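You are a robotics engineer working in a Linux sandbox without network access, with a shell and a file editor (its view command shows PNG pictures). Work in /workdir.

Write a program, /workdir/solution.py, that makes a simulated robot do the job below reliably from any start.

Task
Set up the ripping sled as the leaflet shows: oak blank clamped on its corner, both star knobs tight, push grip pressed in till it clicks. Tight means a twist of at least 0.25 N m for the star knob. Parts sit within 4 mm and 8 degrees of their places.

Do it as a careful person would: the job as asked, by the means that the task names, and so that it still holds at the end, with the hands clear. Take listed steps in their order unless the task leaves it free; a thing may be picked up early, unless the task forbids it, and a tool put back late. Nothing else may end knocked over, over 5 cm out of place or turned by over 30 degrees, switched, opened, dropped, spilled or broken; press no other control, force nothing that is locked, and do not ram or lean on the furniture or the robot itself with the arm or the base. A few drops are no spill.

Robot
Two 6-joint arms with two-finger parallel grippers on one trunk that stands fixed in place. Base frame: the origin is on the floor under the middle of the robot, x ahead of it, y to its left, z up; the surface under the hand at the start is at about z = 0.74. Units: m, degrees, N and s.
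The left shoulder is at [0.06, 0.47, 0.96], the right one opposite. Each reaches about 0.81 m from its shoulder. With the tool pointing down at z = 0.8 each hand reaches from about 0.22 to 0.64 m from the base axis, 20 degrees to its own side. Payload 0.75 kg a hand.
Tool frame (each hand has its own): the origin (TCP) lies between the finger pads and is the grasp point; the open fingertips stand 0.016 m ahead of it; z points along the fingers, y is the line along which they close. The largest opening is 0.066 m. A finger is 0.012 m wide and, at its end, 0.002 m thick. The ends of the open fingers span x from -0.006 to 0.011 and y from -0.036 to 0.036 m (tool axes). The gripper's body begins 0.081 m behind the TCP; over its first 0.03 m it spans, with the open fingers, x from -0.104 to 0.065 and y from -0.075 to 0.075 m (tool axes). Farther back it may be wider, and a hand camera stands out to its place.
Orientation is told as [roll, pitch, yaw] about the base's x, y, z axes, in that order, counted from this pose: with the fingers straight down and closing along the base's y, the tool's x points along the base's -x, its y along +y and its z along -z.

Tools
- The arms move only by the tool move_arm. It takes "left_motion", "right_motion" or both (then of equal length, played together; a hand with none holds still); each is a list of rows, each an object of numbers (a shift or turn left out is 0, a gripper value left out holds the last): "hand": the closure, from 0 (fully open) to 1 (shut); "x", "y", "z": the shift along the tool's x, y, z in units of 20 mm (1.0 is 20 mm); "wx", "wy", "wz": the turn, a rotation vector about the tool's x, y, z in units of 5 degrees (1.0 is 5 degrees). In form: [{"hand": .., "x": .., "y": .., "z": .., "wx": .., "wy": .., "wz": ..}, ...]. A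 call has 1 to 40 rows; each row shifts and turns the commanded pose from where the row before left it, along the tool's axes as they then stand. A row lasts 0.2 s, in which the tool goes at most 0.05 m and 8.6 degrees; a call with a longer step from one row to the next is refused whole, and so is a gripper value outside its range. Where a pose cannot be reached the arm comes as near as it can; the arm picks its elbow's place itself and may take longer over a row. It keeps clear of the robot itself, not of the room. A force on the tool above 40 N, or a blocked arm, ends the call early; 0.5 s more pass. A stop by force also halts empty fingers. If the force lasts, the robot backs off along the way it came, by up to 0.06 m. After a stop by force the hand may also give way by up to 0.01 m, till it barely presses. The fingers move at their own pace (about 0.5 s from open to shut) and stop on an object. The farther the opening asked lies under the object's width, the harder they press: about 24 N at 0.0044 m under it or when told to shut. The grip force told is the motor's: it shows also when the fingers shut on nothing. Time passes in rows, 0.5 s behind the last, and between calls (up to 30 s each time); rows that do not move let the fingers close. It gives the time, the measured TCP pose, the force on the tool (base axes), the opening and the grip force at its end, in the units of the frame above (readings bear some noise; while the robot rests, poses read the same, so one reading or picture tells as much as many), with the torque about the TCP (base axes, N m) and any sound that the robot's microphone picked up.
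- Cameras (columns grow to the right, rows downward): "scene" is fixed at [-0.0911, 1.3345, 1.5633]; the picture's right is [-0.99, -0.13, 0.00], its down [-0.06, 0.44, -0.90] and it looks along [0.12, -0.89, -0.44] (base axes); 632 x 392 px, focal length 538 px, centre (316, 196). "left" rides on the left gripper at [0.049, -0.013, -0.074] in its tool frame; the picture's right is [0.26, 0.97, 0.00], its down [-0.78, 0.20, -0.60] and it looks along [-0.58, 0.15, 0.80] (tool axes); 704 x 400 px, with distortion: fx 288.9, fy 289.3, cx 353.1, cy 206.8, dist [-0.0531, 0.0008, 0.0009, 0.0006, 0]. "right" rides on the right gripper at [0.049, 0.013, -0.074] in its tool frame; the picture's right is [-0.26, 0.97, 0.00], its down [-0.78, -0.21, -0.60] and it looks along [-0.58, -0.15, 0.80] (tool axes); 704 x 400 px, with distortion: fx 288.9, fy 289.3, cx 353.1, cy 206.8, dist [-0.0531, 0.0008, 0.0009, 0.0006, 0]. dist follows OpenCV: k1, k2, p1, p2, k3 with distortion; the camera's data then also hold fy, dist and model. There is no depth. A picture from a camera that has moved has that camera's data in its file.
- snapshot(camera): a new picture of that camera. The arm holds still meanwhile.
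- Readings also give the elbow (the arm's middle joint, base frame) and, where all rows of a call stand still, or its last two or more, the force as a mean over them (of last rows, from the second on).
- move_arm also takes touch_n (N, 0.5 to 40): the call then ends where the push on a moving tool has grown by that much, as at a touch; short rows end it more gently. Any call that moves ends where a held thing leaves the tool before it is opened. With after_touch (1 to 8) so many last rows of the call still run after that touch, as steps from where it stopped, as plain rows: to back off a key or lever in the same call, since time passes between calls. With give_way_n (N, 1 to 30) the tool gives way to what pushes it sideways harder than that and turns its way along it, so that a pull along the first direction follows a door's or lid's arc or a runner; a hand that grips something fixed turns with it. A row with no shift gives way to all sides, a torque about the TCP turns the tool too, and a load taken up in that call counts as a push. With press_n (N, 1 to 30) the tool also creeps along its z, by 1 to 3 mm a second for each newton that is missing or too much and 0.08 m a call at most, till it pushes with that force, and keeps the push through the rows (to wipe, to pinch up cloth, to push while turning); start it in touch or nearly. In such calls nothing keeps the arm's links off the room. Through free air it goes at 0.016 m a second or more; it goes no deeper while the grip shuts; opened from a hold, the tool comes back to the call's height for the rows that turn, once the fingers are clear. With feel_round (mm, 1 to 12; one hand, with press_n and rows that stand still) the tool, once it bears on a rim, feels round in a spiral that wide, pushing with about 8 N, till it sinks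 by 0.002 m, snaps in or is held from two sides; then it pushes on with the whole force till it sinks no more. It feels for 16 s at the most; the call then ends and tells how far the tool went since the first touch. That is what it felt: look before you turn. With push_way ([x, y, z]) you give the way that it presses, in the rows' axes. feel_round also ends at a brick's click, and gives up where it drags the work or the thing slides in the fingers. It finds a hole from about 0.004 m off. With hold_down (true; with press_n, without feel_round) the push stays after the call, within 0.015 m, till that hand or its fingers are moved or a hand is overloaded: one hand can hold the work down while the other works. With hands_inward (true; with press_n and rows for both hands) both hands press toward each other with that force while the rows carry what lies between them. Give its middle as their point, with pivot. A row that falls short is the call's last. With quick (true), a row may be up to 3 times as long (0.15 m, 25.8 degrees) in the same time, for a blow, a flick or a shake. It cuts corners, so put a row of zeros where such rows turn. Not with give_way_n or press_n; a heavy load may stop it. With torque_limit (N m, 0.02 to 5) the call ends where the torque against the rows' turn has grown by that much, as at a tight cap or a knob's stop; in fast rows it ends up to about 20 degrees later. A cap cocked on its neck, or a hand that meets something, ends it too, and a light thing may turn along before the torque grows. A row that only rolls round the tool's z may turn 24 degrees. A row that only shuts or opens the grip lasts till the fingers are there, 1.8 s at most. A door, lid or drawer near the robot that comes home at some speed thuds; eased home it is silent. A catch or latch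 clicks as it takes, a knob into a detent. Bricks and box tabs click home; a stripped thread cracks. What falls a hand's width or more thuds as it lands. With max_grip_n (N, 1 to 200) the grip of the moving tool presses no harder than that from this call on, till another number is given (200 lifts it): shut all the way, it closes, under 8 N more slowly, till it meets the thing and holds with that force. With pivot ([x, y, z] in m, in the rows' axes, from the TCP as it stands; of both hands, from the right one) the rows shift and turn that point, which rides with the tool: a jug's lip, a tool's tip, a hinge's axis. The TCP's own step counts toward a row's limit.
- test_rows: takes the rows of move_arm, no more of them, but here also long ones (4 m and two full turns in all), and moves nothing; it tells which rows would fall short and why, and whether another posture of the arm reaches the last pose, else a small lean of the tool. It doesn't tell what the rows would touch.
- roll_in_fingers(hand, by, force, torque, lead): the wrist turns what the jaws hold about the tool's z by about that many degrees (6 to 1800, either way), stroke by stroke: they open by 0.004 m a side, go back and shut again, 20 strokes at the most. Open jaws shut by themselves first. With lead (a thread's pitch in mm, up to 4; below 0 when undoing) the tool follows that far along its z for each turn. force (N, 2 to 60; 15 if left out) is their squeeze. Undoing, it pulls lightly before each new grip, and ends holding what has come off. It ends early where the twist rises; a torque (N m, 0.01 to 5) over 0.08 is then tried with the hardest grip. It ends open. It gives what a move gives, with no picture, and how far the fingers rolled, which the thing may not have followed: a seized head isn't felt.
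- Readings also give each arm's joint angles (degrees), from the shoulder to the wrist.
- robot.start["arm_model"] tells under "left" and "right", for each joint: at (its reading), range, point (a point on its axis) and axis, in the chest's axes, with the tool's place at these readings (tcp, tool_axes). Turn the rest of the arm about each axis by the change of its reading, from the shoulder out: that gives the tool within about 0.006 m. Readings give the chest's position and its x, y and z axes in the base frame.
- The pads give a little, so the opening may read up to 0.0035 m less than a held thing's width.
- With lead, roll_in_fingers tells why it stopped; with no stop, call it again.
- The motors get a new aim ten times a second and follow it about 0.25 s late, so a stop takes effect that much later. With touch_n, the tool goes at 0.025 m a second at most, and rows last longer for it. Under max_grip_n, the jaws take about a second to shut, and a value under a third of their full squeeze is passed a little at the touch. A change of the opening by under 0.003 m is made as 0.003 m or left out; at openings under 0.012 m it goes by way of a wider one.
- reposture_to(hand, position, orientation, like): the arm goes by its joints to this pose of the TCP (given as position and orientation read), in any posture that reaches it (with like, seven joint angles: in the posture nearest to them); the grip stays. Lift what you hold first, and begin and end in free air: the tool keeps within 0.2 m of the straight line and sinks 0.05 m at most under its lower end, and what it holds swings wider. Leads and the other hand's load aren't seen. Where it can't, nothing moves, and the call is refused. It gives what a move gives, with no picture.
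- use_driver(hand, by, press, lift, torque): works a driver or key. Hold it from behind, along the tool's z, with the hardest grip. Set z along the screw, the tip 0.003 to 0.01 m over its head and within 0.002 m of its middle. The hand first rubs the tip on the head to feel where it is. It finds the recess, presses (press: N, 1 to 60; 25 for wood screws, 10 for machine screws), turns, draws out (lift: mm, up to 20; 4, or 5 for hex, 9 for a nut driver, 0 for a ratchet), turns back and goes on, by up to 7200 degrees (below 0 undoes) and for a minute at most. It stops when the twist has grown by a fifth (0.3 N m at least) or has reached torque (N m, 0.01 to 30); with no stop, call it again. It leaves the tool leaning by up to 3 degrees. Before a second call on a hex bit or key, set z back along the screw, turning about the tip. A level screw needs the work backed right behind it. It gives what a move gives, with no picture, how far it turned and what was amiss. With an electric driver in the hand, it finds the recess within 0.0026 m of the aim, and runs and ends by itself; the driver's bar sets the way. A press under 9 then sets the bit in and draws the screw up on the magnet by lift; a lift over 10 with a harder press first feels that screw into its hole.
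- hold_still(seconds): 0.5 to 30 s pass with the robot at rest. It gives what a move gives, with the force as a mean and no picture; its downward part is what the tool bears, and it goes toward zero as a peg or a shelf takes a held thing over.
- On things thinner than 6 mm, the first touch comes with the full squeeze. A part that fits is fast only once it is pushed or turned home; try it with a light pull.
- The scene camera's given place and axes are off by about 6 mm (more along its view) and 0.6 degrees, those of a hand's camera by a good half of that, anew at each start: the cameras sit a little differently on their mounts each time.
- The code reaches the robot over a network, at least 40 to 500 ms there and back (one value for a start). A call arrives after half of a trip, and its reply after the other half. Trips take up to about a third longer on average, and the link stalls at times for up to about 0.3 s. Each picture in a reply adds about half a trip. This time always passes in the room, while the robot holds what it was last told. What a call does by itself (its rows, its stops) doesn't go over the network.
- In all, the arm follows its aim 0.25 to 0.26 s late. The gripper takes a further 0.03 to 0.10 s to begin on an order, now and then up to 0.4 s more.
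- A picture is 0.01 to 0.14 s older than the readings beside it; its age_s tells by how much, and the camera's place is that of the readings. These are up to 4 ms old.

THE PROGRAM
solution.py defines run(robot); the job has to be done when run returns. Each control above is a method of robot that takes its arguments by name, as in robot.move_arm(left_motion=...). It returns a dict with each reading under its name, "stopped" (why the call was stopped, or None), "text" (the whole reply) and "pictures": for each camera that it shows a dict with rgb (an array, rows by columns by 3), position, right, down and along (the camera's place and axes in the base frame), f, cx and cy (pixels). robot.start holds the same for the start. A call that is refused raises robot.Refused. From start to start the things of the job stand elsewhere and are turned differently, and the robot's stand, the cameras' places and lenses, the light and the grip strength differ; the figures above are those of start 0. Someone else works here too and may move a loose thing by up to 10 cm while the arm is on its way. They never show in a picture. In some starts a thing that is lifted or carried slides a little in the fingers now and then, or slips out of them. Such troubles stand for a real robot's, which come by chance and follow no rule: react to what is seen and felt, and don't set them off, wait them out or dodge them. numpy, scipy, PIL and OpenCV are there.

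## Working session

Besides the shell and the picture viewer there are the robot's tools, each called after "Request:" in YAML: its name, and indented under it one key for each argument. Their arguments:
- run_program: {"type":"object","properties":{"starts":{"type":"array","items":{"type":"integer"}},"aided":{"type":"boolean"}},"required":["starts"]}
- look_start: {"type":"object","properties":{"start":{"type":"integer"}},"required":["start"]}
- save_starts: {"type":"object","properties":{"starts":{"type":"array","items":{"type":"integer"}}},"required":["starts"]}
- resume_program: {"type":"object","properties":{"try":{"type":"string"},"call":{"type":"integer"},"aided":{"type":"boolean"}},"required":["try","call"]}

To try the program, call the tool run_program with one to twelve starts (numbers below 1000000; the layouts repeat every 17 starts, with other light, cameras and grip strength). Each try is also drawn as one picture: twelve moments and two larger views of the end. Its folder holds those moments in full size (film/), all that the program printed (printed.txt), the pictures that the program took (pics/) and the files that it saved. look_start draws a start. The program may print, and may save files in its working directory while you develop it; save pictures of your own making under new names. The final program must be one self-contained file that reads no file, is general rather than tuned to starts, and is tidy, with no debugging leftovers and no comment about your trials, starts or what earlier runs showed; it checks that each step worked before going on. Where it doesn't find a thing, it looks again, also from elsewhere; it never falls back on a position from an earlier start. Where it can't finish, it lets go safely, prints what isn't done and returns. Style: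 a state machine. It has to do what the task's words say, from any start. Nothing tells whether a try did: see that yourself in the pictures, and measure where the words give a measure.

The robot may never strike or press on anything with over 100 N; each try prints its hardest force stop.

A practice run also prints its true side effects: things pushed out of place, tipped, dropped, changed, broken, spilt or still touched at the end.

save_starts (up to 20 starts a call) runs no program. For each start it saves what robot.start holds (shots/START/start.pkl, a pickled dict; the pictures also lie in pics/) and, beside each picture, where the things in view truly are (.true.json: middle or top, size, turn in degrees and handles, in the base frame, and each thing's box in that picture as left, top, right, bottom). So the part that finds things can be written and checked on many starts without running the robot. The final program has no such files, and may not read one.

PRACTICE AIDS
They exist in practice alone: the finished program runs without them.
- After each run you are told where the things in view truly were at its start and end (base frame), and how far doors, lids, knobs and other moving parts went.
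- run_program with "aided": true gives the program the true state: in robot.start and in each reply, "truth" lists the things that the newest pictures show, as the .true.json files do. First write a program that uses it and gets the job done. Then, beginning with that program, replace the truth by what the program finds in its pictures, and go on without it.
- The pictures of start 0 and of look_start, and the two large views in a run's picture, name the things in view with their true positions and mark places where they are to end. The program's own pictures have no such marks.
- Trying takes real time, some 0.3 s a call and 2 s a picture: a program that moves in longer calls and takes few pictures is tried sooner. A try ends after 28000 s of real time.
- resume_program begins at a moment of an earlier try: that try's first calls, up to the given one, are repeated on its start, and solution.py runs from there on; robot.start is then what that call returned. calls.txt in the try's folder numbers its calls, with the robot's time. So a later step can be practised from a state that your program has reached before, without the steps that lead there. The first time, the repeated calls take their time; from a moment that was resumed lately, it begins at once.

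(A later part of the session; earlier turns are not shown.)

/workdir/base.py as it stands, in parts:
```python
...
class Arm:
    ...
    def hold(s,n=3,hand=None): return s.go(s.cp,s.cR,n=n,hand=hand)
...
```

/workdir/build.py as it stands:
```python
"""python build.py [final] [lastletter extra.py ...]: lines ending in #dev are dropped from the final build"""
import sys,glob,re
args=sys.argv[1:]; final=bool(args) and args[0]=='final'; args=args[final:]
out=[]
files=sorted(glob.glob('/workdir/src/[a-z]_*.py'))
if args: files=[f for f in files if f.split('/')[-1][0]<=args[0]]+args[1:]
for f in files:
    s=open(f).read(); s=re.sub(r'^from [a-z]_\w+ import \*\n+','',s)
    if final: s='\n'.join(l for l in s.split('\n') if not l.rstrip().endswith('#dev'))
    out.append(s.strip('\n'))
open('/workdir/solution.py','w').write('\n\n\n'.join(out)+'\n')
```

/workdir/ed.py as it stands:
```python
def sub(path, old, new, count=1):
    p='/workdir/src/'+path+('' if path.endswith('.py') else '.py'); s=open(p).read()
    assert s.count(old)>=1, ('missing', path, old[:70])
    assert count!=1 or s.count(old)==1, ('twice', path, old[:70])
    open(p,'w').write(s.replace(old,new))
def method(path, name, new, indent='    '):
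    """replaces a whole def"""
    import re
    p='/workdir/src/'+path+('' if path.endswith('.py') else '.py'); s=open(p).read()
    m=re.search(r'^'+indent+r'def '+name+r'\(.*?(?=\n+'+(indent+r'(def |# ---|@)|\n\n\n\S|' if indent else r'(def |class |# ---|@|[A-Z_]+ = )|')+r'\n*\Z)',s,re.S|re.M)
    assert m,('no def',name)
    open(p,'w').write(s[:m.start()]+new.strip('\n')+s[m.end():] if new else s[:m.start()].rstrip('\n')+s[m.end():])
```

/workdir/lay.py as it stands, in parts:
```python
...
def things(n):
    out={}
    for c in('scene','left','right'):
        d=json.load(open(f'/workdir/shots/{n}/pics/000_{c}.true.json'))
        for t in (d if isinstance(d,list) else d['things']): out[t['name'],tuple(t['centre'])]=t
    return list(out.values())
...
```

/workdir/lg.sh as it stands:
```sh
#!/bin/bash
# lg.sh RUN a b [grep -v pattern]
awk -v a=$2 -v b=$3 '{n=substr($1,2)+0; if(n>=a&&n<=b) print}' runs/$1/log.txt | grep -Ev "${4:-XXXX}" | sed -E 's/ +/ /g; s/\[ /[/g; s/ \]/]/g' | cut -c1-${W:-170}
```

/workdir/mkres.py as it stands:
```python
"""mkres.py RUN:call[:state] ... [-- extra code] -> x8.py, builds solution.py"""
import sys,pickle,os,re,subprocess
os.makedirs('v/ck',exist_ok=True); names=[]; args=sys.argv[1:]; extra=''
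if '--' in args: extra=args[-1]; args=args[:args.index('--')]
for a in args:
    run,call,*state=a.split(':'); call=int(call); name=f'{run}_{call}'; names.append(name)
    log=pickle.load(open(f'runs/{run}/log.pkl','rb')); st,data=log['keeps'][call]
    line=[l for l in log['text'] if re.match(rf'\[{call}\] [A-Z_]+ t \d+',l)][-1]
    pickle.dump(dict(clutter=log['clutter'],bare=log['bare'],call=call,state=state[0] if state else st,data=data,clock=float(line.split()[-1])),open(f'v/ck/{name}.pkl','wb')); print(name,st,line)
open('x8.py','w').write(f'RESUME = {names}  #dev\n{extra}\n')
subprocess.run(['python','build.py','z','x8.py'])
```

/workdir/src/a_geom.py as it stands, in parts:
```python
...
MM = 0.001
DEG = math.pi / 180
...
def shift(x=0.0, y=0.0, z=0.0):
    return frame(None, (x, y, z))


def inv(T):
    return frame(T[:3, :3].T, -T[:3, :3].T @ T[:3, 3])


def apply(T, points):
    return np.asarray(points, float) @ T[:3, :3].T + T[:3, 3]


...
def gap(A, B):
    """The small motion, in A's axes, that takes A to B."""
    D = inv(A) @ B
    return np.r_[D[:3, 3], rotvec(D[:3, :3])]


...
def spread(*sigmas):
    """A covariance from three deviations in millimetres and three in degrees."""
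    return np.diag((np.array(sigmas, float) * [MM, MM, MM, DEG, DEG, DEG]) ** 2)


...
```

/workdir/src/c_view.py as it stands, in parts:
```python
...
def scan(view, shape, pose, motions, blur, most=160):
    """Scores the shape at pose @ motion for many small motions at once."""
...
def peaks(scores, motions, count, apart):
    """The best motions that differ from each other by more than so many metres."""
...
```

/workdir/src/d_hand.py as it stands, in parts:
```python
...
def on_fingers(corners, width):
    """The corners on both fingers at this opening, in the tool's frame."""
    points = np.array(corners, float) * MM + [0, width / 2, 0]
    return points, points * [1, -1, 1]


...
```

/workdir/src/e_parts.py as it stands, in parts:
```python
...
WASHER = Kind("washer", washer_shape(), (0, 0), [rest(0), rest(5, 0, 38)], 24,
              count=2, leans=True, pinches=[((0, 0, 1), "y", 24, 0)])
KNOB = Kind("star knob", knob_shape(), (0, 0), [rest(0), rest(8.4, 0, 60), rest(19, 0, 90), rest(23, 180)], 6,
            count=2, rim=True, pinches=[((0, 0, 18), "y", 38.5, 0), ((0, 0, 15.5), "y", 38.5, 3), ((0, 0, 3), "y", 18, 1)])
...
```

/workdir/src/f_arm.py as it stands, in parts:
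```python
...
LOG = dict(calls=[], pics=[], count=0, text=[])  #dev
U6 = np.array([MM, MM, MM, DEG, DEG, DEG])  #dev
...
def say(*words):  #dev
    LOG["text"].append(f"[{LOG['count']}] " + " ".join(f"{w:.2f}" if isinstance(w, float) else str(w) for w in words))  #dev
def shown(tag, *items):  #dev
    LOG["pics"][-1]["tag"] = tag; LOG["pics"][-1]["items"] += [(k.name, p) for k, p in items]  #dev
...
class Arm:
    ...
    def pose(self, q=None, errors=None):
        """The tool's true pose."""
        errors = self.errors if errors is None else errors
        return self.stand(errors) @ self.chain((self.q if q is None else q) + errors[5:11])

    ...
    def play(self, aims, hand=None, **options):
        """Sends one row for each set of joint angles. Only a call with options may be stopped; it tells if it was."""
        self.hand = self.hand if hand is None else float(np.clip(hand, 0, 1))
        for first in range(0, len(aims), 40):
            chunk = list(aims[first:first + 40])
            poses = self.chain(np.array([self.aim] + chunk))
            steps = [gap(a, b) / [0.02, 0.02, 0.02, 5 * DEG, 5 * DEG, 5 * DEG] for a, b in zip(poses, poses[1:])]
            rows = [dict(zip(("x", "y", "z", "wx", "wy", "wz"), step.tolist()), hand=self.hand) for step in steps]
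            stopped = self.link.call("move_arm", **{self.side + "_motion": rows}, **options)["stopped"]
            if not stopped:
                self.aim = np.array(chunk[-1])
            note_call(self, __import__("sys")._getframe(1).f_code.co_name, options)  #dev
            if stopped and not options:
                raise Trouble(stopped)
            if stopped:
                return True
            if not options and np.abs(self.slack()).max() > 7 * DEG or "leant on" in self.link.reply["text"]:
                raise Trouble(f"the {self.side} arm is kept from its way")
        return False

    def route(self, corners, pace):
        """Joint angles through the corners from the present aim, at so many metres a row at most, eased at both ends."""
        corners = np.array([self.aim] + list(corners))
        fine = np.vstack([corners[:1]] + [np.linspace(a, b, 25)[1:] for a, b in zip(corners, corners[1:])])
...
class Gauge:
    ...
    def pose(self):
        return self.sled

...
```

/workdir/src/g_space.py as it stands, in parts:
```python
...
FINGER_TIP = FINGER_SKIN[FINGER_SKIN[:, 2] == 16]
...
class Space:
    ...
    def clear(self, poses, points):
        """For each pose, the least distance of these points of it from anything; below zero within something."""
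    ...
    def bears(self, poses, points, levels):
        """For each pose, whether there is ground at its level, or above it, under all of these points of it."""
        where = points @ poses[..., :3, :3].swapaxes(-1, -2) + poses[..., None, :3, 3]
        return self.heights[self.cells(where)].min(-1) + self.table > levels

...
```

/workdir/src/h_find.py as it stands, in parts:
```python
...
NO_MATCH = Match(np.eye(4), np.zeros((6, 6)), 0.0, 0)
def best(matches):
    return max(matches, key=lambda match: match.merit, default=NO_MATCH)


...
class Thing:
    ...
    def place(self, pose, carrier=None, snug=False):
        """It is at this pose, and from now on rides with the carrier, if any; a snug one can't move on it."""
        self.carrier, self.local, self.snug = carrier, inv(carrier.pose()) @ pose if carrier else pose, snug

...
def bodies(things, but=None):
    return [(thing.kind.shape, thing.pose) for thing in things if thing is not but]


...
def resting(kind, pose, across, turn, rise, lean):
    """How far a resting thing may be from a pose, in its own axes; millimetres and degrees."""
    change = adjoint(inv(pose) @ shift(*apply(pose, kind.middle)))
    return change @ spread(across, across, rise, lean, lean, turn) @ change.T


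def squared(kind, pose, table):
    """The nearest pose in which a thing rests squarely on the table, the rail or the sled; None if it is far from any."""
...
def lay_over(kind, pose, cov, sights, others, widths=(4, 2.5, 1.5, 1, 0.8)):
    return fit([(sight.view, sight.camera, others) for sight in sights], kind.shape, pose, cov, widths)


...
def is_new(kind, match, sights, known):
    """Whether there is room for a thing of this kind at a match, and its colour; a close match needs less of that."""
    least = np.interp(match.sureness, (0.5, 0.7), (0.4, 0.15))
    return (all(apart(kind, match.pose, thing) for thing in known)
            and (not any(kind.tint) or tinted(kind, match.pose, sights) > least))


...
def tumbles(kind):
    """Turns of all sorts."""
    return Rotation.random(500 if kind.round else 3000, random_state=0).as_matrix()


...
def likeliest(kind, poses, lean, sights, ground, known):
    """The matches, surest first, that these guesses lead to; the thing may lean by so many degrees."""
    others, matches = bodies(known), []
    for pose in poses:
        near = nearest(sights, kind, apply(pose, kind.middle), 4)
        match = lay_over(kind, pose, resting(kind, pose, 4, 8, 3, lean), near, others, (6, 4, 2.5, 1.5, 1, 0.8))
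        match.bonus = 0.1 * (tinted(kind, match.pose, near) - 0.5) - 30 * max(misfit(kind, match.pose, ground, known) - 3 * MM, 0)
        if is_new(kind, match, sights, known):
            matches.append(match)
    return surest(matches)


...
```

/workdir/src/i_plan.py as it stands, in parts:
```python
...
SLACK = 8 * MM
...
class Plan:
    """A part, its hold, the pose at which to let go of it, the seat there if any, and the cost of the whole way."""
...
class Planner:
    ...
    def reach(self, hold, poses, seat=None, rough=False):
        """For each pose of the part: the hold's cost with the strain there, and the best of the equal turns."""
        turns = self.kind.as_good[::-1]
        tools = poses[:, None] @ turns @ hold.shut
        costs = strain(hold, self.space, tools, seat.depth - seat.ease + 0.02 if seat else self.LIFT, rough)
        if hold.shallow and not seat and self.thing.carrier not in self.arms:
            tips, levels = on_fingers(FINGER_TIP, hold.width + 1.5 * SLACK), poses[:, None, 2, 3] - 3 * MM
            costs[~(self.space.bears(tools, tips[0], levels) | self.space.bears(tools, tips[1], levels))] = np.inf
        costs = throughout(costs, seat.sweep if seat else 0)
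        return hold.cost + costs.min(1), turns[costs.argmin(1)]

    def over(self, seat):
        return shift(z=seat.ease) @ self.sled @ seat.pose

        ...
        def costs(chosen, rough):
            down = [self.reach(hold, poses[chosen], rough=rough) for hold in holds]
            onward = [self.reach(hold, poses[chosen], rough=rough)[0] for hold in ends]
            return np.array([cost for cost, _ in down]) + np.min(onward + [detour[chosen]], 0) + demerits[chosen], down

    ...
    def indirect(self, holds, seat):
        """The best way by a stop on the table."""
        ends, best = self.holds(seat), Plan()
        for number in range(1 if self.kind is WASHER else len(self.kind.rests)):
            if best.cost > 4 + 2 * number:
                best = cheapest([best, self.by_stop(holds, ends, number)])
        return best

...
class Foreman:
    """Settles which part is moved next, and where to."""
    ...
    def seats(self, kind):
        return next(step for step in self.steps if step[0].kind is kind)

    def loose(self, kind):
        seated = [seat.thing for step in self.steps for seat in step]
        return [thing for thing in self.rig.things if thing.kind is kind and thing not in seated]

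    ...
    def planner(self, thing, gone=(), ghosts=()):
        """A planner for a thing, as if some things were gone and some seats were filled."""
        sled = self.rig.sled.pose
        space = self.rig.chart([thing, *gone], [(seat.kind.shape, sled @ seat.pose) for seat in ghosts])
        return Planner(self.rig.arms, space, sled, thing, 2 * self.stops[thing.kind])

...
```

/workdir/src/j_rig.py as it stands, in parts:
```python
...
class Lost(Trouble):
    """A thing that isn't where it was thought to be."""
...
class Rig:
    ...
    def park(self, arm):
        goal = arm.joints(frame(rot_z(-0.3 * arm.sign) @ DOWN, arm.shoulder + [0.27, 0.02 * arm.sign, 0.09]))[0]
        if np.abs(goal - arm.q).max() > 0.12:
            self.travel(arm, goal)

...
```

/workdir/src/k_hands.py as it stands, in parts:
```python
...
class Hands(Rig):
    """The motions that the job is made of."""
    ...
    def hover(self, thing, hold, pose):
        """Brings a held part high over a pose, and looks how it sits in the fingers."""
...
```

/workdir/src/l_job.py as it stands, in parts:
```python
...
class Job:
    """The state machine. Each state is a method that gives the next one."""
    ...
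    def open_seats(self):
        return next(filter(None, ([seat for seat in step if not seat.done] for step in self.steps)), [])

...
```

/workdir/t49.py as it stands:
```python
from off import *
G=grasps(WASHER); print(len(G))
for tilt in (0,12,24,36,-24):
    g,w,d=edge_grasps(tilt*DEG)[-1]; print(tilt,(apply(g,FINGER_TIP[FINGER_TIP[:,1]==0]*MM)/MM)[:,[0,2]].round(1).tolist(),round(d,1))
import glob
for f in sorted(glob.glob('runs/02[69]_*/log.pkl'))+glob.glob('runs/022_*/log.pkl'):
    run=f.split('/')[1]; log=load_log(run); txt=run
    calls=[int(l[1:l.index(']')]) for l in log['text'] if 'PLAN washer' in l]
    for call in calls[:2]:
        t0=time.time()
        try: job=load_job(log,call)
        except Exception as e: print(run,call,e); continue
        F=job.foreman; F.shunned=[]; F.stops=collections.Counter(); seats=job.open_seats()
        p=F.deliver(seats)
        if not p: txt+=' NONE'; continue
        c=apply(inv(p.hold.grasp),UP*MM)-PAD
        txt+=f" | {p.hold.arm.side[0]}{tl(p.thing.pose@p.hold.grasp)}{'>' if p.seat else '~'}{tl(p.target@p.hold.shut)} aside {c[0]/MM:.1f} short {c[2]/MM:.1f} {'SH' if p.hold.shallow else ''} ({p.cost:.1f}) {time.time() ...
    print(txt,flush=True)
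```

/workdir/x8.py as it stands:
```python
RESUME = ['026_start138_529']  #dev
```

```bash
cd /workdir && cp -r src old_src13 && cat > e5.py <<'EOF'
from ed import *
method('j_rig','locate','''    def refit(self, thing, sights):
        """A resting thing's match in pictures from close by, the newest first."""
        kind, others, widths = thing.kind, bodies(self.things, thing), (6, 4, 2, 1.2, 0.8)
        square = squared(kind, thing.pose, self.table)
        prior = thing.pose if square is None else square
        shifts = np.array([shift(x, y) for x in np.arange(-9, 10, 3) * MM for y in np.arange(-9, 10, 3) * MM])
        scores = scan(sights[0].view, kind.shape, inv(sights[0].camera) @ prior, inv(prior) @ shifts @ prior, 9)
        starts, match = [prior] + peaks(scores, shifts @ prior, 2, 4 * MM), NO_MATCH
        if square is not None:
            match = best(lay_over(kind, start, resting(kind, start, 3, 4, 0.5, 0.2), sights, others, widths) for start in starts)
        if kind.leans or match.score < 0.66:
            askew = best(lay_over(kind, start, resting(kind, start, 3, 4, 3, 6), sights, others, widths)
                         for start in starts + [thing.pose])
            sunk = apply(askew.pose, kind.cloud)[:, 2].min() < self.table - 1.2 * MM
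            say("   askew", match.score, askew.score, gap(prior, askew.pose) / U6)  #dev
            match = askew if askew.merit > match.merit + (0.1 if sunk else 0.04) else match
        say("   locate", kind.name, match.score, match.sureness, match.count, gap(prior, match.pose) / U6)  #dev
        return match

    def locate(self, thing, sights):
        """Sets a resting thing's pose by pictures from close by, the newest first."""
        match = self.refit(thing, sights)
        shown("locate", (thing.kind, match.pose))  #dev
        newest = lay_over(thing.kind, match.pose, spread(1, 1, 1, 1, 1, 1), sights[:1], bodies(self.things, thing), (1.2, 0.8))
        if match.sureness < 0.38 or newest.count > 30 and newest.score < 0.3:
            raise Lost(thing)
        thing.place(match.pose, thing.carrier)
''')
sub('j_rig','''            return False
        self.things.append(thing)
''','''            return False
        closer = self.refit(thing, sights)
        thing.place((closer if closer.merit > match.merit - 0.08 else match).pose)
        self.things.append(thing)
''')
sub('h_find','''        if is_new(kind, match, sights, known):
            matches.append(match)
''','''        on_edge = kind is WASHER and abs(match.pose[2, 2]) < math.cos(62 * DEG)
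        if not on_edge and is_new(kind, match, sights, known):
            matches.append(match)
''')
sub('h_find','''    """Turns of all sorts."""
    return Rotation.random(500 if kind.round else 3000, random_state=0).as_matrix()
''','''    """Turns of all sorts; a washer that is seen on edge can't be told from any other edge."""
    turns = Rotation.random(500 if kind.round else 3000, random_state=0).as_matrix()
    return turns[np.abs(turns[:, 2, 2]) > 0.5] if kind is WASHER else turns
''')
sub('i_plan','''        if hold.shallow and not seat and self.thing.carrier not in self.arms:
            tips, levels = on_fingers(FINGER_TIP, hold.width + 1.5 * SLACK), poses[:, None, 2, 3] - 3 * MM
            costs[~(self.space.bears(tools, tips[0], levels) | self.space.bears(tools, tips[1], levels))] = np.inf
''','''        if self.kind is WASHER and not seat and self.thing.carrier not in self.arms:
            costs[~self.frees(hold, tools, poses[:, None, 2, 3])] = np.inf
''')
sub('i_plan','''    def over(self, seat):
''','''    def frees(self, hold, tools, levels):
        """Whether the fingers get a washer at these levels off what it lies on: set on that, or else without catching it."""
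        if hold.shallow:
            tips = on_fingers(FINGER_TIP, hold.width + 1.5 * SLACK)
            return self.space.bears(tools, tips[0], levels - 3 * MM) | self.space.bears(tools, tips[1], levels - 3 * MM)
        return self.space.clear(tools, np.vstack(on_fingers(FINGER_TIP, hold.width - SLACK / 2))) > 0

    def over(self, seat):
''')
EOF
./py e5.py && python build.py && ./py lint.py; cat src/d_hand.py | head -30; timeout 550 ./py t49.py
```

```text
unused ['rebuild', 'persistent_id', 'os', 'persistent_load']
unknown attrs ['BINS', 'CELL', 'FAR', 'LAYER', 'LIFT', 'MOST_SEARCHES', 'MOST_STATES', 'MOST_STOPS', 'MOST_TROUBLES', 'SCATTER', 'X', '__dict__']
long lines []
from c_view import *


# ---------------------------------------------------------------- the gripper

OPEN = 0.0661
TIP = 0.016
TIP_X = 0.0036
PAD = np.array([TIP_X, 0, TIP - 4 * MM])
# A finger's corners in millimetres: x, distance out from its pad, z.
FINGER_EDGES = [((-1.3, -0.3, 16.0), (8.4, -0.3, 16.0)), ((-1.3, -0.3, 16.0), (-22.9, 6.0, -43.3)),
                ((8.4, 2.3, 16.0), (17.3, 21.4, -28.3)), ((2.4, 1.8, -1.7), (-12.8, 6.0, -43.3)),
                ((2.4, 1.8, -1.7), (9.5, 5.5, -38.3))]
FINGER_BLADE = [(-1.3, -0.3, 16), (8.4, -0.3, 16), (8.4, 2.3, 16), (-1.3, 2.3, 16), (19, 5, -34), (18.5, 24, -34),
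                (-30, 8, -62), (-20, 30, -62), (16, 8, -62), (16, 34, -62)]
FINGER_ROOT = [(x, y, z) for y in (6, 28) for x, z in ((19, -34), (27, -42), (28, -51), (22, -58), (14, -70), (-10, -70))]


def on_fingers(corners, width):
    """The corners on both fingers at this opening, in the tool's frame."""
    points = np.array(corners, float) * MM + [0, width / 2, 0]
    return points, points * [1, -1, 1]


def finger_shape(width):
    shape = Shape(1.5 * MM)
    for edge in FINGER_EDGES:
        for a, b in on_fingers(edge, width):
            shape.line(a, b)
    return shape
207
0 [[4.9, 1.6], [0.0, 1.6], [-4.8, 1.6]] 4.0
12 [[2.9, 1.6], [-1.8, 2.6], [-6.6, 3.6]] 4.7
24 [[0.9, 1.6], [-3.5, 3.6], [-7.9, 5.5]] 6.9
36 [[0.8, 1.6], [-3.1, 4.5], [-7.0, 7.3]] 10.6
-24 [[8.0, 5.5], [3.6, 3.6], [-0.8, 1.6]] 6.9
026_start136 | r1>0 aside 0.0 short 0.0  (0.3) 2s | r22>24 aside -0.0 short 1.0  (3.5) 1s
026_start137 | r11>12 aside 0.0 short 0.0  (1.7) 2s | r41>42 aside -3.0 short 0.0  (8.9) 2s
026_start138 | r2>0 aside 0.0 short 0.0  (0.6) 2s | r3>0 aside 0.0 short 0.0  (1.0) 1s
026_start139 | r5>6 aside 0.0 short -0.0  (0.9) 2s | r29>30 aside -3.0 short -0.0  (5.1) 1s
026_start140 | r11>12 aside 0.0 short 0.0  (1.1) 2s | r40>42 aside -3.0 short 0.0  (8.1) 2s
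026_start141
029_start142 | r35>36 aside -3.0 short 0.0  (5.9) 3s | l31>30 aside 0.0 short 1.0  (5.9) 1s
029_start143 | r1>0 aside -0.0 short 0.0  (0.7) 2s | r34>36 aside -3.0 short -0.0  (5.1) 1s
029_start145 | r2>0 aside 0.0 short 0.0  (0.4) 2s | r27>30 aside -0.0 short 0.0  (2.7) 1s
029_start146 | r9>12 aside 0.0 short 0.0  (1.2) 2s | r8>48 aside -5.5 short 0.0  (11.2) 7s
029_start147 | r3>6 aside -0.0 short -0.0  (0.7) 2s | r6>12 aside 0.0 short 0.0  (1.0) 1s
029_start151 | r2>0 aside 0.0 short 0.0  (0.6) 2s | r28>30 aside -3.0 short -0.0  (4.9) 1s
022_start127 | r11>12 aside 0.0 short 0.0  (1.5) 2s | r41>42 aside -3.0 short 0.0  (8.0) 2s
022_start134 | r1>0 aside 0.0 short 0.0  (0.9) 2s | r35>36 aside -3.0 short -0.0  (5.3) 1s
022_start132 | r2>0 aside 0.0 short 0.0  (0.6) 2s | r10>12 aside 0.0 short 0.0  (1.5) 1s
022_start135 | r11>12 aside 0.0 short 0.0  (1.3) 2s | r41>42 aside -3.0 short 0.0  (7.1) 2s
022_start131 | r10>12 aside 0.0 short 0.0  (1.2) 2s | r46>48 aside -3.0 short 0.0  (10.4) 2s
022_start133 | r11>12 aside 0.0 short 0.0  (1.1) 2s | r41>42 aside -3.0 short 0.0  (7.2) 6s
```

```bash
cd /workdir && cat > x9.txt <<'EOF'
BENCH = [(t, f) for k in range(2) for t in (0, 12, 24, 36) for f in (8, 200)]
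Job.MOST_STOPS = Job.MOST_TROUBLES = 99
plain_choose, plain_next, plain_set = Job.choose, Foreman.next_move, Hands.set_down
def choose(self):
    LOG.setdefault("first", LOG["count"])
    return None if self.open_seats()[0].kind is KNOB or not BENCH else plain_choose(self)
Job.choose = choose
def next_move(self, seats):
    global WASHER_SQUEEZE
    if LOG["first"] != 634: return plain_next(self, seats)
    tilt, WASHER_SQUEEZE = BENCH[0]
    thing = self.loose(WASHER)[0]; planner = self.planner(thing)
    holds = [h for h in planner.holds() if h.shallow and abs(math.degrees(math.acos(min(1, abs(h.grasp[2, 2])))) - tilt) < 1]
    plan = planner.indirect(holds, seats[0]) if holds else Plan()
    if not plan.hold:
        say("BENCH none", BENCH.pop(0)); return next_move(self, seats) if BENCH else None
    return plan
Foreman.next_move = next_move
plain_grasp = Hands.grasp
def grasp(self, thing, hold):
    if LOG["first"] == 634: say("BENCH", BENCH.pop(0), hold.arm.side)
    plain_grasp(self, thing, hold)
Hands.grasp = grasp
def set_down(self, thing, hold, target):
    if LOG["first"] == 634:
        self.park(hold.arm); self.hover(thing, hold, target); say("BENCH ok", hold.arm.width / MM)
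    plain_set(self, thing, hold, target)
Hands.set_down = set_down
EOF
./py mkres.py 029_start146:571 029_start146:634 029_start142:599 -- "$(cat x9.txt)"; ls runs | tail -8
```

```text
029_start146_571 fetch [571] FETCH t 929
029_start146_634 fetch [634] FETCH t 1054
029_start142_599 fetch [599] FETCH t 966
027_start138
028_start138
029_start142
029_start143
029_start145
029_start146
029_start147
029_start151
```

Request:
resume_program:
  try: "029_start146"
  call: 634

```text
start 146: the program ran to its end; ended at 1826 s after 354 calls; force stops 0; side effects: none; picture: runs/030_start146/film.png
truly, at the start (base frame, m): vee block middle [0.302, 0.225, 0.755], turned 43.0 degrees; end stop middle [0.596, 0.093, 0.766], turned 131.0 degrees; heel post middle [0.432, -0.171, 0.777], turned -120.0 degrees; clamp bar middle [0.606, 0.21, 0.748], turned -167.0 degrees; washer middle [0.333, -0.259, 0.753], turned -89.0 degrees; vee block middle [0.503, 0.364, 0.755], turned -31.0 degrees; end stop middle [0.307, 0.41, 0.766], turned -154.0 degrees; heel post middle [0.694, -0.087, 0.777], turned 6.0 degrees; clamp bar middle [0.451, 0.259, 0.748], turned 97.0 degrees; washer middle [0.376, -0.254, 0.752], turned -92.0 degrees; short oak blank middle [0.368, 0.1, 0.755], turned 90.0 degrees; star knob middle [0.355, -0.195, 0.751], turned 154.0 degrees; star knob middle [0.507, -0.181, 0.751], turned -24.0 degrees; push grip middle [0.605, -0.197, 0.755], turned -109.0 degrees; ripping sled middle [0.492, 0.025, 0.79], turned -90.0 degrees; rubber ring middle [0.538, 0.432, 0.744], turned -90.0 degrees
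truly, at the end (base frame, m): vee block middle [0.455, 0.092, 0.768], turned -91.0 degrees; end stop middle [0.452, -0.107, 0.773], turned 89.0 degrees; heel post middle [0.531, 0.091, 0.785], turned 180.0 degrees; clamp bar middle [0.491, -0.049, 0.818], turned -91.0 degrees; washer middle [0.495, -0.049, 0.827], turned 173.0 degrees; vee block middle [0.453, -0.048, 0.768], turned 89.0 degrees; end stop middle [0.456, 0.151, 0.773], turned -91.0 degrees; heel post middle [0.529, -0.049, 0.785], turned 66.0 degrees; clamp bar middle [0.493, 0.092, 0.818], turned -90.0 degrees; washer middle [0.496, 0.091, 0.827], turned -113.0 degrees; short oak blank middle [0.454, 0.021, 0.79], turned 89.0 degrees; star knob middle [0.355, -0.195, 0.751], turned 154.0 degrees; star knob middle [0.507, -0.181, 0.751], turned -24.0 degrees; push grip middle [0.524, 0.021, 0.787], turned -173.0 degrees; rubber ring middle [0.538, 0.432, 0.744], turned -90.0 degrees; rubber ring middle [0.538, 0.5, 0.744], turned -90.0 degrees
Not done: star knob, star knob (stopped in row 27 (left hand): the held thing left the tool; the commanded pose is now the measured one)
[657] TROUBLE stopped in row 27 (left hand): the held thing left the tool; the commanded pose is now the measured one 
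[988] END cpu 303 t 1826
```

```bash
cd /workdir; W=170 ./lg.sh 030_start146 634 1000 "lower|settled|sled|recheck|askew|FETCH|CHOOSE|CARRY|SET_DOWN" | cut -c1-150 | head -150
```

```text
[634] RESUMED 634 1054.00 1054.30
[638] locate washer 0.98 0.86 104 [-0.1 0.3 0. -0. -0. -0.]
[638] PLAN washer [359.1 -42.8 740.9] left tilt 6 > 6 pad [-0.1 -0.5 6.1] cost 7.34 to [499.7 95.1 825.9]
[641] locate washer 0.94 0.82 104 [0.2 0.1 0. 0. 0. -0.]
[644] locate washer 0.86 0.79 208 [0. 0.1 -0. -0. -0. -0.]
[655] grip 21.70 of 24.00 tool moved [-2.7 1. 0.8 -0.4 -0.5 -0.2]
[657] TROUBLE stopped in row 27 (left hand): the held thing left the tool; the commanded pose is now the measured one 
[657] RECOVER t 1109
[659] WRITE_OFF t 1111
[659] SEEK t 1111
[666] suspect 0.34677365 [484.7 59.8 785.1] lying 0
[666] suspect 0.35706687 [553.3 12.5 761.9] lying 0
[673] examined 0.64908797 0.74 [497.5 53.1 763.4] lying 0 up [0. -0. 1.]
[673] locate washer 0.76 0.68 296 [0.1 -0.1 1. -0. -0. -0.]
[673] PLAN washer [498.9 -44.7 827.9] right tilt 12 ~ 12 pad [-0.9 -0.5 6.5] cost 24.01 to [325. 75. 738.9]
[677] locate washer 0.96 0.83 97 [0.2 -0.2 1.2 0.4 0.5 0.]
[680] locate washer 0.80 0.73 189 [0. -0.1 -2.6 1.1 -2.2 0.]
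[685] grip 21.80 of 24.00 tool moved [0.5 -0.7 0.3 0.3 -0.1 0.]
[688] behold washer 0.76 75 [-0.9 0.2 0.1 -0.3 1.1 -0.1] [0.76, 0.74, 0.63, 0.69]
[692] set down [-2.2 1.1 -1.2 0.5 0.9 0.1]
[695] PLAN clamp bar [494.8 95.9 817.7] left tilt 0 ~ 0 pad [0. 0. 8.5] cost 3.67 to [349. 321.1 738.9]
[699] locate clamp bar 0.76 0.68 156 [-0.5 0.8 -2.3 0.8 0.7 -0.4]
[702] locate clamp bar 0.72 0.67 404 [0.2 -0.3 1.3 -1. -0.6 0.]
[705] grip 23.40 of 24.00 tool moved [-0. -0.1 -0.7 -0.2 -0.1 -0.2]
[708] behold clamp bar 0.89 216 [-0.1 -0.3 -0.8 0.2 0.6 -0.2] [0.89, 0.89, 0.89, 0.89]
[713] set down [1. 0.4 -0.1 0.4 -0.3 0.4]
[716] rescue washer inf 4.67
[716] PLAN clamp bar [494.9 -44.3 817.3] right tilt 12 ~ 12 pad [0. 0. 8.5] cost 4.67 to [325. -21. 738.9]
[720] locate clamp bar 0.66 0.60 232 [-0.9 -0.2 -2.6 -1. 1. -0.3]
[723] locate clamp bar 0.67 0.64 515 [-0. -0.3 0.9 0.5 -0.2 0.1]
[726] grip 23.40 of 24.00 tool moved [-0.2 -0. 0.3 -0. 0.1 -0.]
[730] behold clamp bar 0.84 169 [0.7 0.4 1.5 0.5 2.3 0.2] [0.84, 0.85, 0.82, 0.85]
[736] set down [1.7 -1.5 -0.4 -0.5 -0.3 0.3]
[739] rescue washer inf 7.48
[739] PLAN blank [457.3 25.8 788.5] left tilt 46 ~ 0 pad [0. 0. 0.] cost 7.48 to [525. 300. 753.9]
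[745] locate blank 0.79 0.71 433 [-1.4 1.2 0.4 -0.2 -0.2 0.3]
[748] locate blank 0.68 0.63 626 [0.6 0.2 0.9 0.2 0.6 -0.3]
[753] grip 29.40 of 30.00 tool moved [-0.2 0.5 0.6 0. 0. 0.1]
[756] behold blank 0.79 124 [0.7 0.1 -0. -0.1 -0.6 0.2] [0.79, 0.84, 0.75, 0.82]
[761] set down [0.8 -0.9 -0.1 -0.3 0.2 0.]
[764] rescue washer inf 32.66
[764] PLAN washer [497.6 53. 762.9] right tilt 36 ~ 36 pad [0.7 0.4 7.7] cost 32.66 to [350. 150. 738.9]
[768] locate washer 0.95 0.83 104 [-1. -0.5 0.1 0. -0. 0.]
[771] locate washer 0.85 0.78 208 [0.3 0. 0.5 0. -0. -0.]
[778] grip 21.60 of 24.00 tool moved [0.1 -0.2 1.6 -0.3 0.5 0.1]
[782] behold washer 0.73 76 [0.4 0.5 1.1 -0.3 -0.2 -0.4] [0.73, 0.63, 0.6, 0.66]
[786] set down [2.9 -0.4 -0.1 -0.2 -0.6 0.]
[789] PLAN blank [526.1 299.9 753.9] left tilt 0 > 45 pad [0. 0. 0.] cost 2.16 to [457.2 25.4 788.9]
[795] locate blank 0.72 0.61 350 [-0.4 -1.7 -0.4 -0. 0.1 0.4]
[798] locate blank 0.69 0.62 492 [0.1 -0. -0.2 -0.2 0.2 0.]
[800] grip 29.40 of 30.00 tool moved [0.1 -0.2 0.6 0. 0.1 -0.1]
[803] behold blank 0.87 127 [-0.8 0.2 0.4 0.9 -0.2 0.1] [0.87, 0.89, 0.69, 0.72]
[803] INSERT t 1518
[805] behold blank 0.87 126 [-0.3 -0.1 1.4 0.1 -0.7 -0.1] [0.87, 0.87, 0.72, 0.76]
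[808] witness 0.80 112 [-1.8 0.7 -0.6 0.9 -3. 0.2] z [-0.9 0.7 -1.7]
[810] behold blank 0.76 125 [-1.3 1.3 -2.1 2.5 -0. -0.3] [0.76, 0.78, 0.45, 0.76]
[813] witness 0.70 124 [-1.4 1. -2.1 0.4 -2.3 -0.3] z [0.3 1. -2.4]
[815] behold blank 0.77 123 [1.1 1.5 -2.5 1. -0.8 -0.] [0.77, 0.82, 0.53, 0.77]
[818] witness 0.76 106 [-1. -0.8 -0.9 1.3 -0.7 -0.] z [-0.2 -0.8 -1.3]
[828] entered [-0.1 0.7 -3.8]
[833] behold blank 0.69 124 [-0.9 0.9 -1.2 2.2 -0.6 -0.4] [0.69, 0.55, 0.68, 0.46]
[836] witness 0.75 130 [-0.2 0.8 -1.5 0.4 -2.5 -0.5] z [0.8 0.8 -1.2]
[836] IN [1. -0.5 -1.2] [-0.1 -0.1 -0.6]
[840] CHECK t 1567
[845] SEATED? blank 0.73 451 [-0.1 -1. -0.6 -0.1 -1.2 -0.4] free 0.76 [-0.8 -1.2 -1.5 -0.4 -1.6 -0.1]
[845] TICK t 1573
[845] DONE blank
[845] PLAN clamp bar [350. 324. 746.8] left tilt 0 > 0 pad [0. 0. 8.5] cost 0.72 to [498. 96.8 809.9]
[848] locate clamp bar 0.82 0.75 174 [-0.2 -0.1 -0.4 0. 0. 0.5]
[851] locate clamp bar 0.79 0.74 441 [0.2 -0.1 -0.1 -0.1 0.1 -0.]
[853] grip 23.40 of 24.00 tool moved [0.5 1.4 -0.6 -0.2 0.2 0.3]
[856] behold clamp bar 0.85 226 [0.7 -0.3 2.5 -0. 2.7 -0.1] [0.85, 0.85, 0.84, 0.76]
[856] INSERT t 1599
[858] behold clamp bar 0.78 225 [-0. -0. 0.1 0. 0.1 -0.] [0.78, 0.78, 0.75, 0.78]
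[860] behold clamp bar 0.76 227 [0. 0. 0.1 0. -0.1 0.] [0.76, 0.76, 0.76, 0.77]
[865] entered [-0.3 0.4 -1.2]
[871] behold clamp bar 0.71 218 [0.1 -0. 2.7 -0. 1. -0.1] [0.71, 0.74, 0.72, 0.72]
[871] IN [0.2 0.1 -1.] [0.4 -0.2 0.2]
[874] CHECK t 1622
[877] SEATED? clamp bar 0.74 164 [0.6 0.1 -0.2 0. -0.5 0.2] free 0.77 [1.3 0.7 1.6 1.5 -2.6 0.4]
[877] TICK t 1625
[877] DONE clamp bar
[877] PLAN clamp bar [326.5 -23.4 746.8] right tilt 12 > 12 pad [0. 0. 8.5] cost 1.88 to [497.7 -43.7 809.9]
[881] locate clamp bar 0.78 0.72 228 [-0.3 0.2 -0.4 0. -0. 0.4]
[884] locate clamp bar 0.76 0.73 518 [0.2 -0.1 -0.6 -0. -0.1 -0.1]
[886] grip 23.40 of 24.00 tool moved [0.1 0.1 -0.3 0.2 0.1 -0.1]
[889] behold clamp bar 0.77 175 [-0.2 0.1 1.1 -0.1 -0.9 -0.3] [0.77, 0.77, 0.76, 0.77]
[889] INSERT t 1655
[891] behold clamp bar 0.79 244 [-0.1 -0.1 -0. 0.5 0.2 0.1] [0.79, 0.79, 0.79, 0.79]
[901] entered [-0.8 -2.4 -1.6]
[906] behold clamp bar 0.75 169 [0.1 -0. 0.2 0.1 -0.3 -0.1] [0.75, 0.75, 0.75, 0.74]
[906] IN [-0.6 0.3 0.6] [-0.8 0.8 0.3]
[909] CHECK t 1681
[912] SEATED? clamp bar 0.63 221 [0.2 -0.1 -0.3 -0.3 -0.4 -0.1] free 0.72 [-0.3 -0.2 -2.6 -2.4 0.5 0.2]
[912] TICK t 1683
[912] DONE clamp bar
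[912] PLAN washer [351.8 152.4 740.9] left tilt 0 > 0 pad [0. 0. 5.6] cost 7.31 to [498.5 95.6 825.9]
[916] locate washer 0.93 0.80 104 [0.9 0.6 0. 0. 0. -0.]
[919] locate washer 0.89 0.81 208 [-0.1 -0.1 0.1 0. -0. 0.]
[924] grip 21.80 of 24.00 tool moved [0.3 -0.6 1.4 0. -0.3 0.2]
[927] behold washer 0.77 76 [0.4 -0.3 -0.2 -0.4 -1.4 0.] [0.77, 0.77, 0.68, 0.7]
[927] INSERT t 1727
[929] behold washer 0.77 75 [-0.3 0.4 -0.2 1. 2.6 0.] [0.77, 0.77, 0.51, 0.69]
[939] entered [-0.1 0.7 -4.4]
[941] behold washer 0.70 60 [-0.3 -0.2 0.4 -0.3 -0.1 0.] [0.7, 0.7, 0.56, 0.0]
[941] IN [-0.3 0.8 -0.3] [0.5 0.1 0.1]
[944] CHECK t 1747
[947] SEATED? washer 0.95 94 [-0. -0.1 -0.1 -0. 0.1 0.] free 0.96 [0.1 -0.1 -0.5 0.2 0.9 0.1]
[947] TICK t 1750
[947] DONE washer
[947] PLAN washer [326.6 76.8 740.9] right tilt 12 > 12 pad [-0.8 0.8 6.5] cost 8.17 to [497.6 -43.7 825.9]
[951] locate washer 0.58 0.46 104 [0.8 -0.2 -0.1 -0. -0. -0.]
[954] locate washer 0.51 0.46 208 [0. 0.3 -0.6 0. 0. -0.]
[963] grip 21.80 of 24.00 tool moved [-0.2 -1.5 0.5 -0. 0.1 -0.2]
[966] behold washer 0.85 78 [1.6 0.3 0.1 -0. 0.7 -0.1] [0.85, 0.8, 0.67, 0.63]
[966] INSERT t 1794
[968] behold washer 0.85 77 [0.1 0.1 -0.3 -0.1 0.9 -0.] [0.85, 0.85, 0.69, 0.74]
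[978] entered [-0. -0.7 -0.5]
[981] behold washer 0.90 64 [0. -0. -0. -0.2 0. -0.] [0.9, 0.9, 0.76, 0.68]
[981] IN [-0.6 -0.5 -0.4] [0.3 0.1 0.2]
[984] CHECK t 1817
[987] SEATED? washer 0.96 95 [-0.1 0.3 0. -0. 0. 0.] free 0.97 [-0.1 0.4 0.5 0. 0.6 -0.]
[987] TICK t 1819
[987] DONE washer
[988] END cpu 303 t 1826
```

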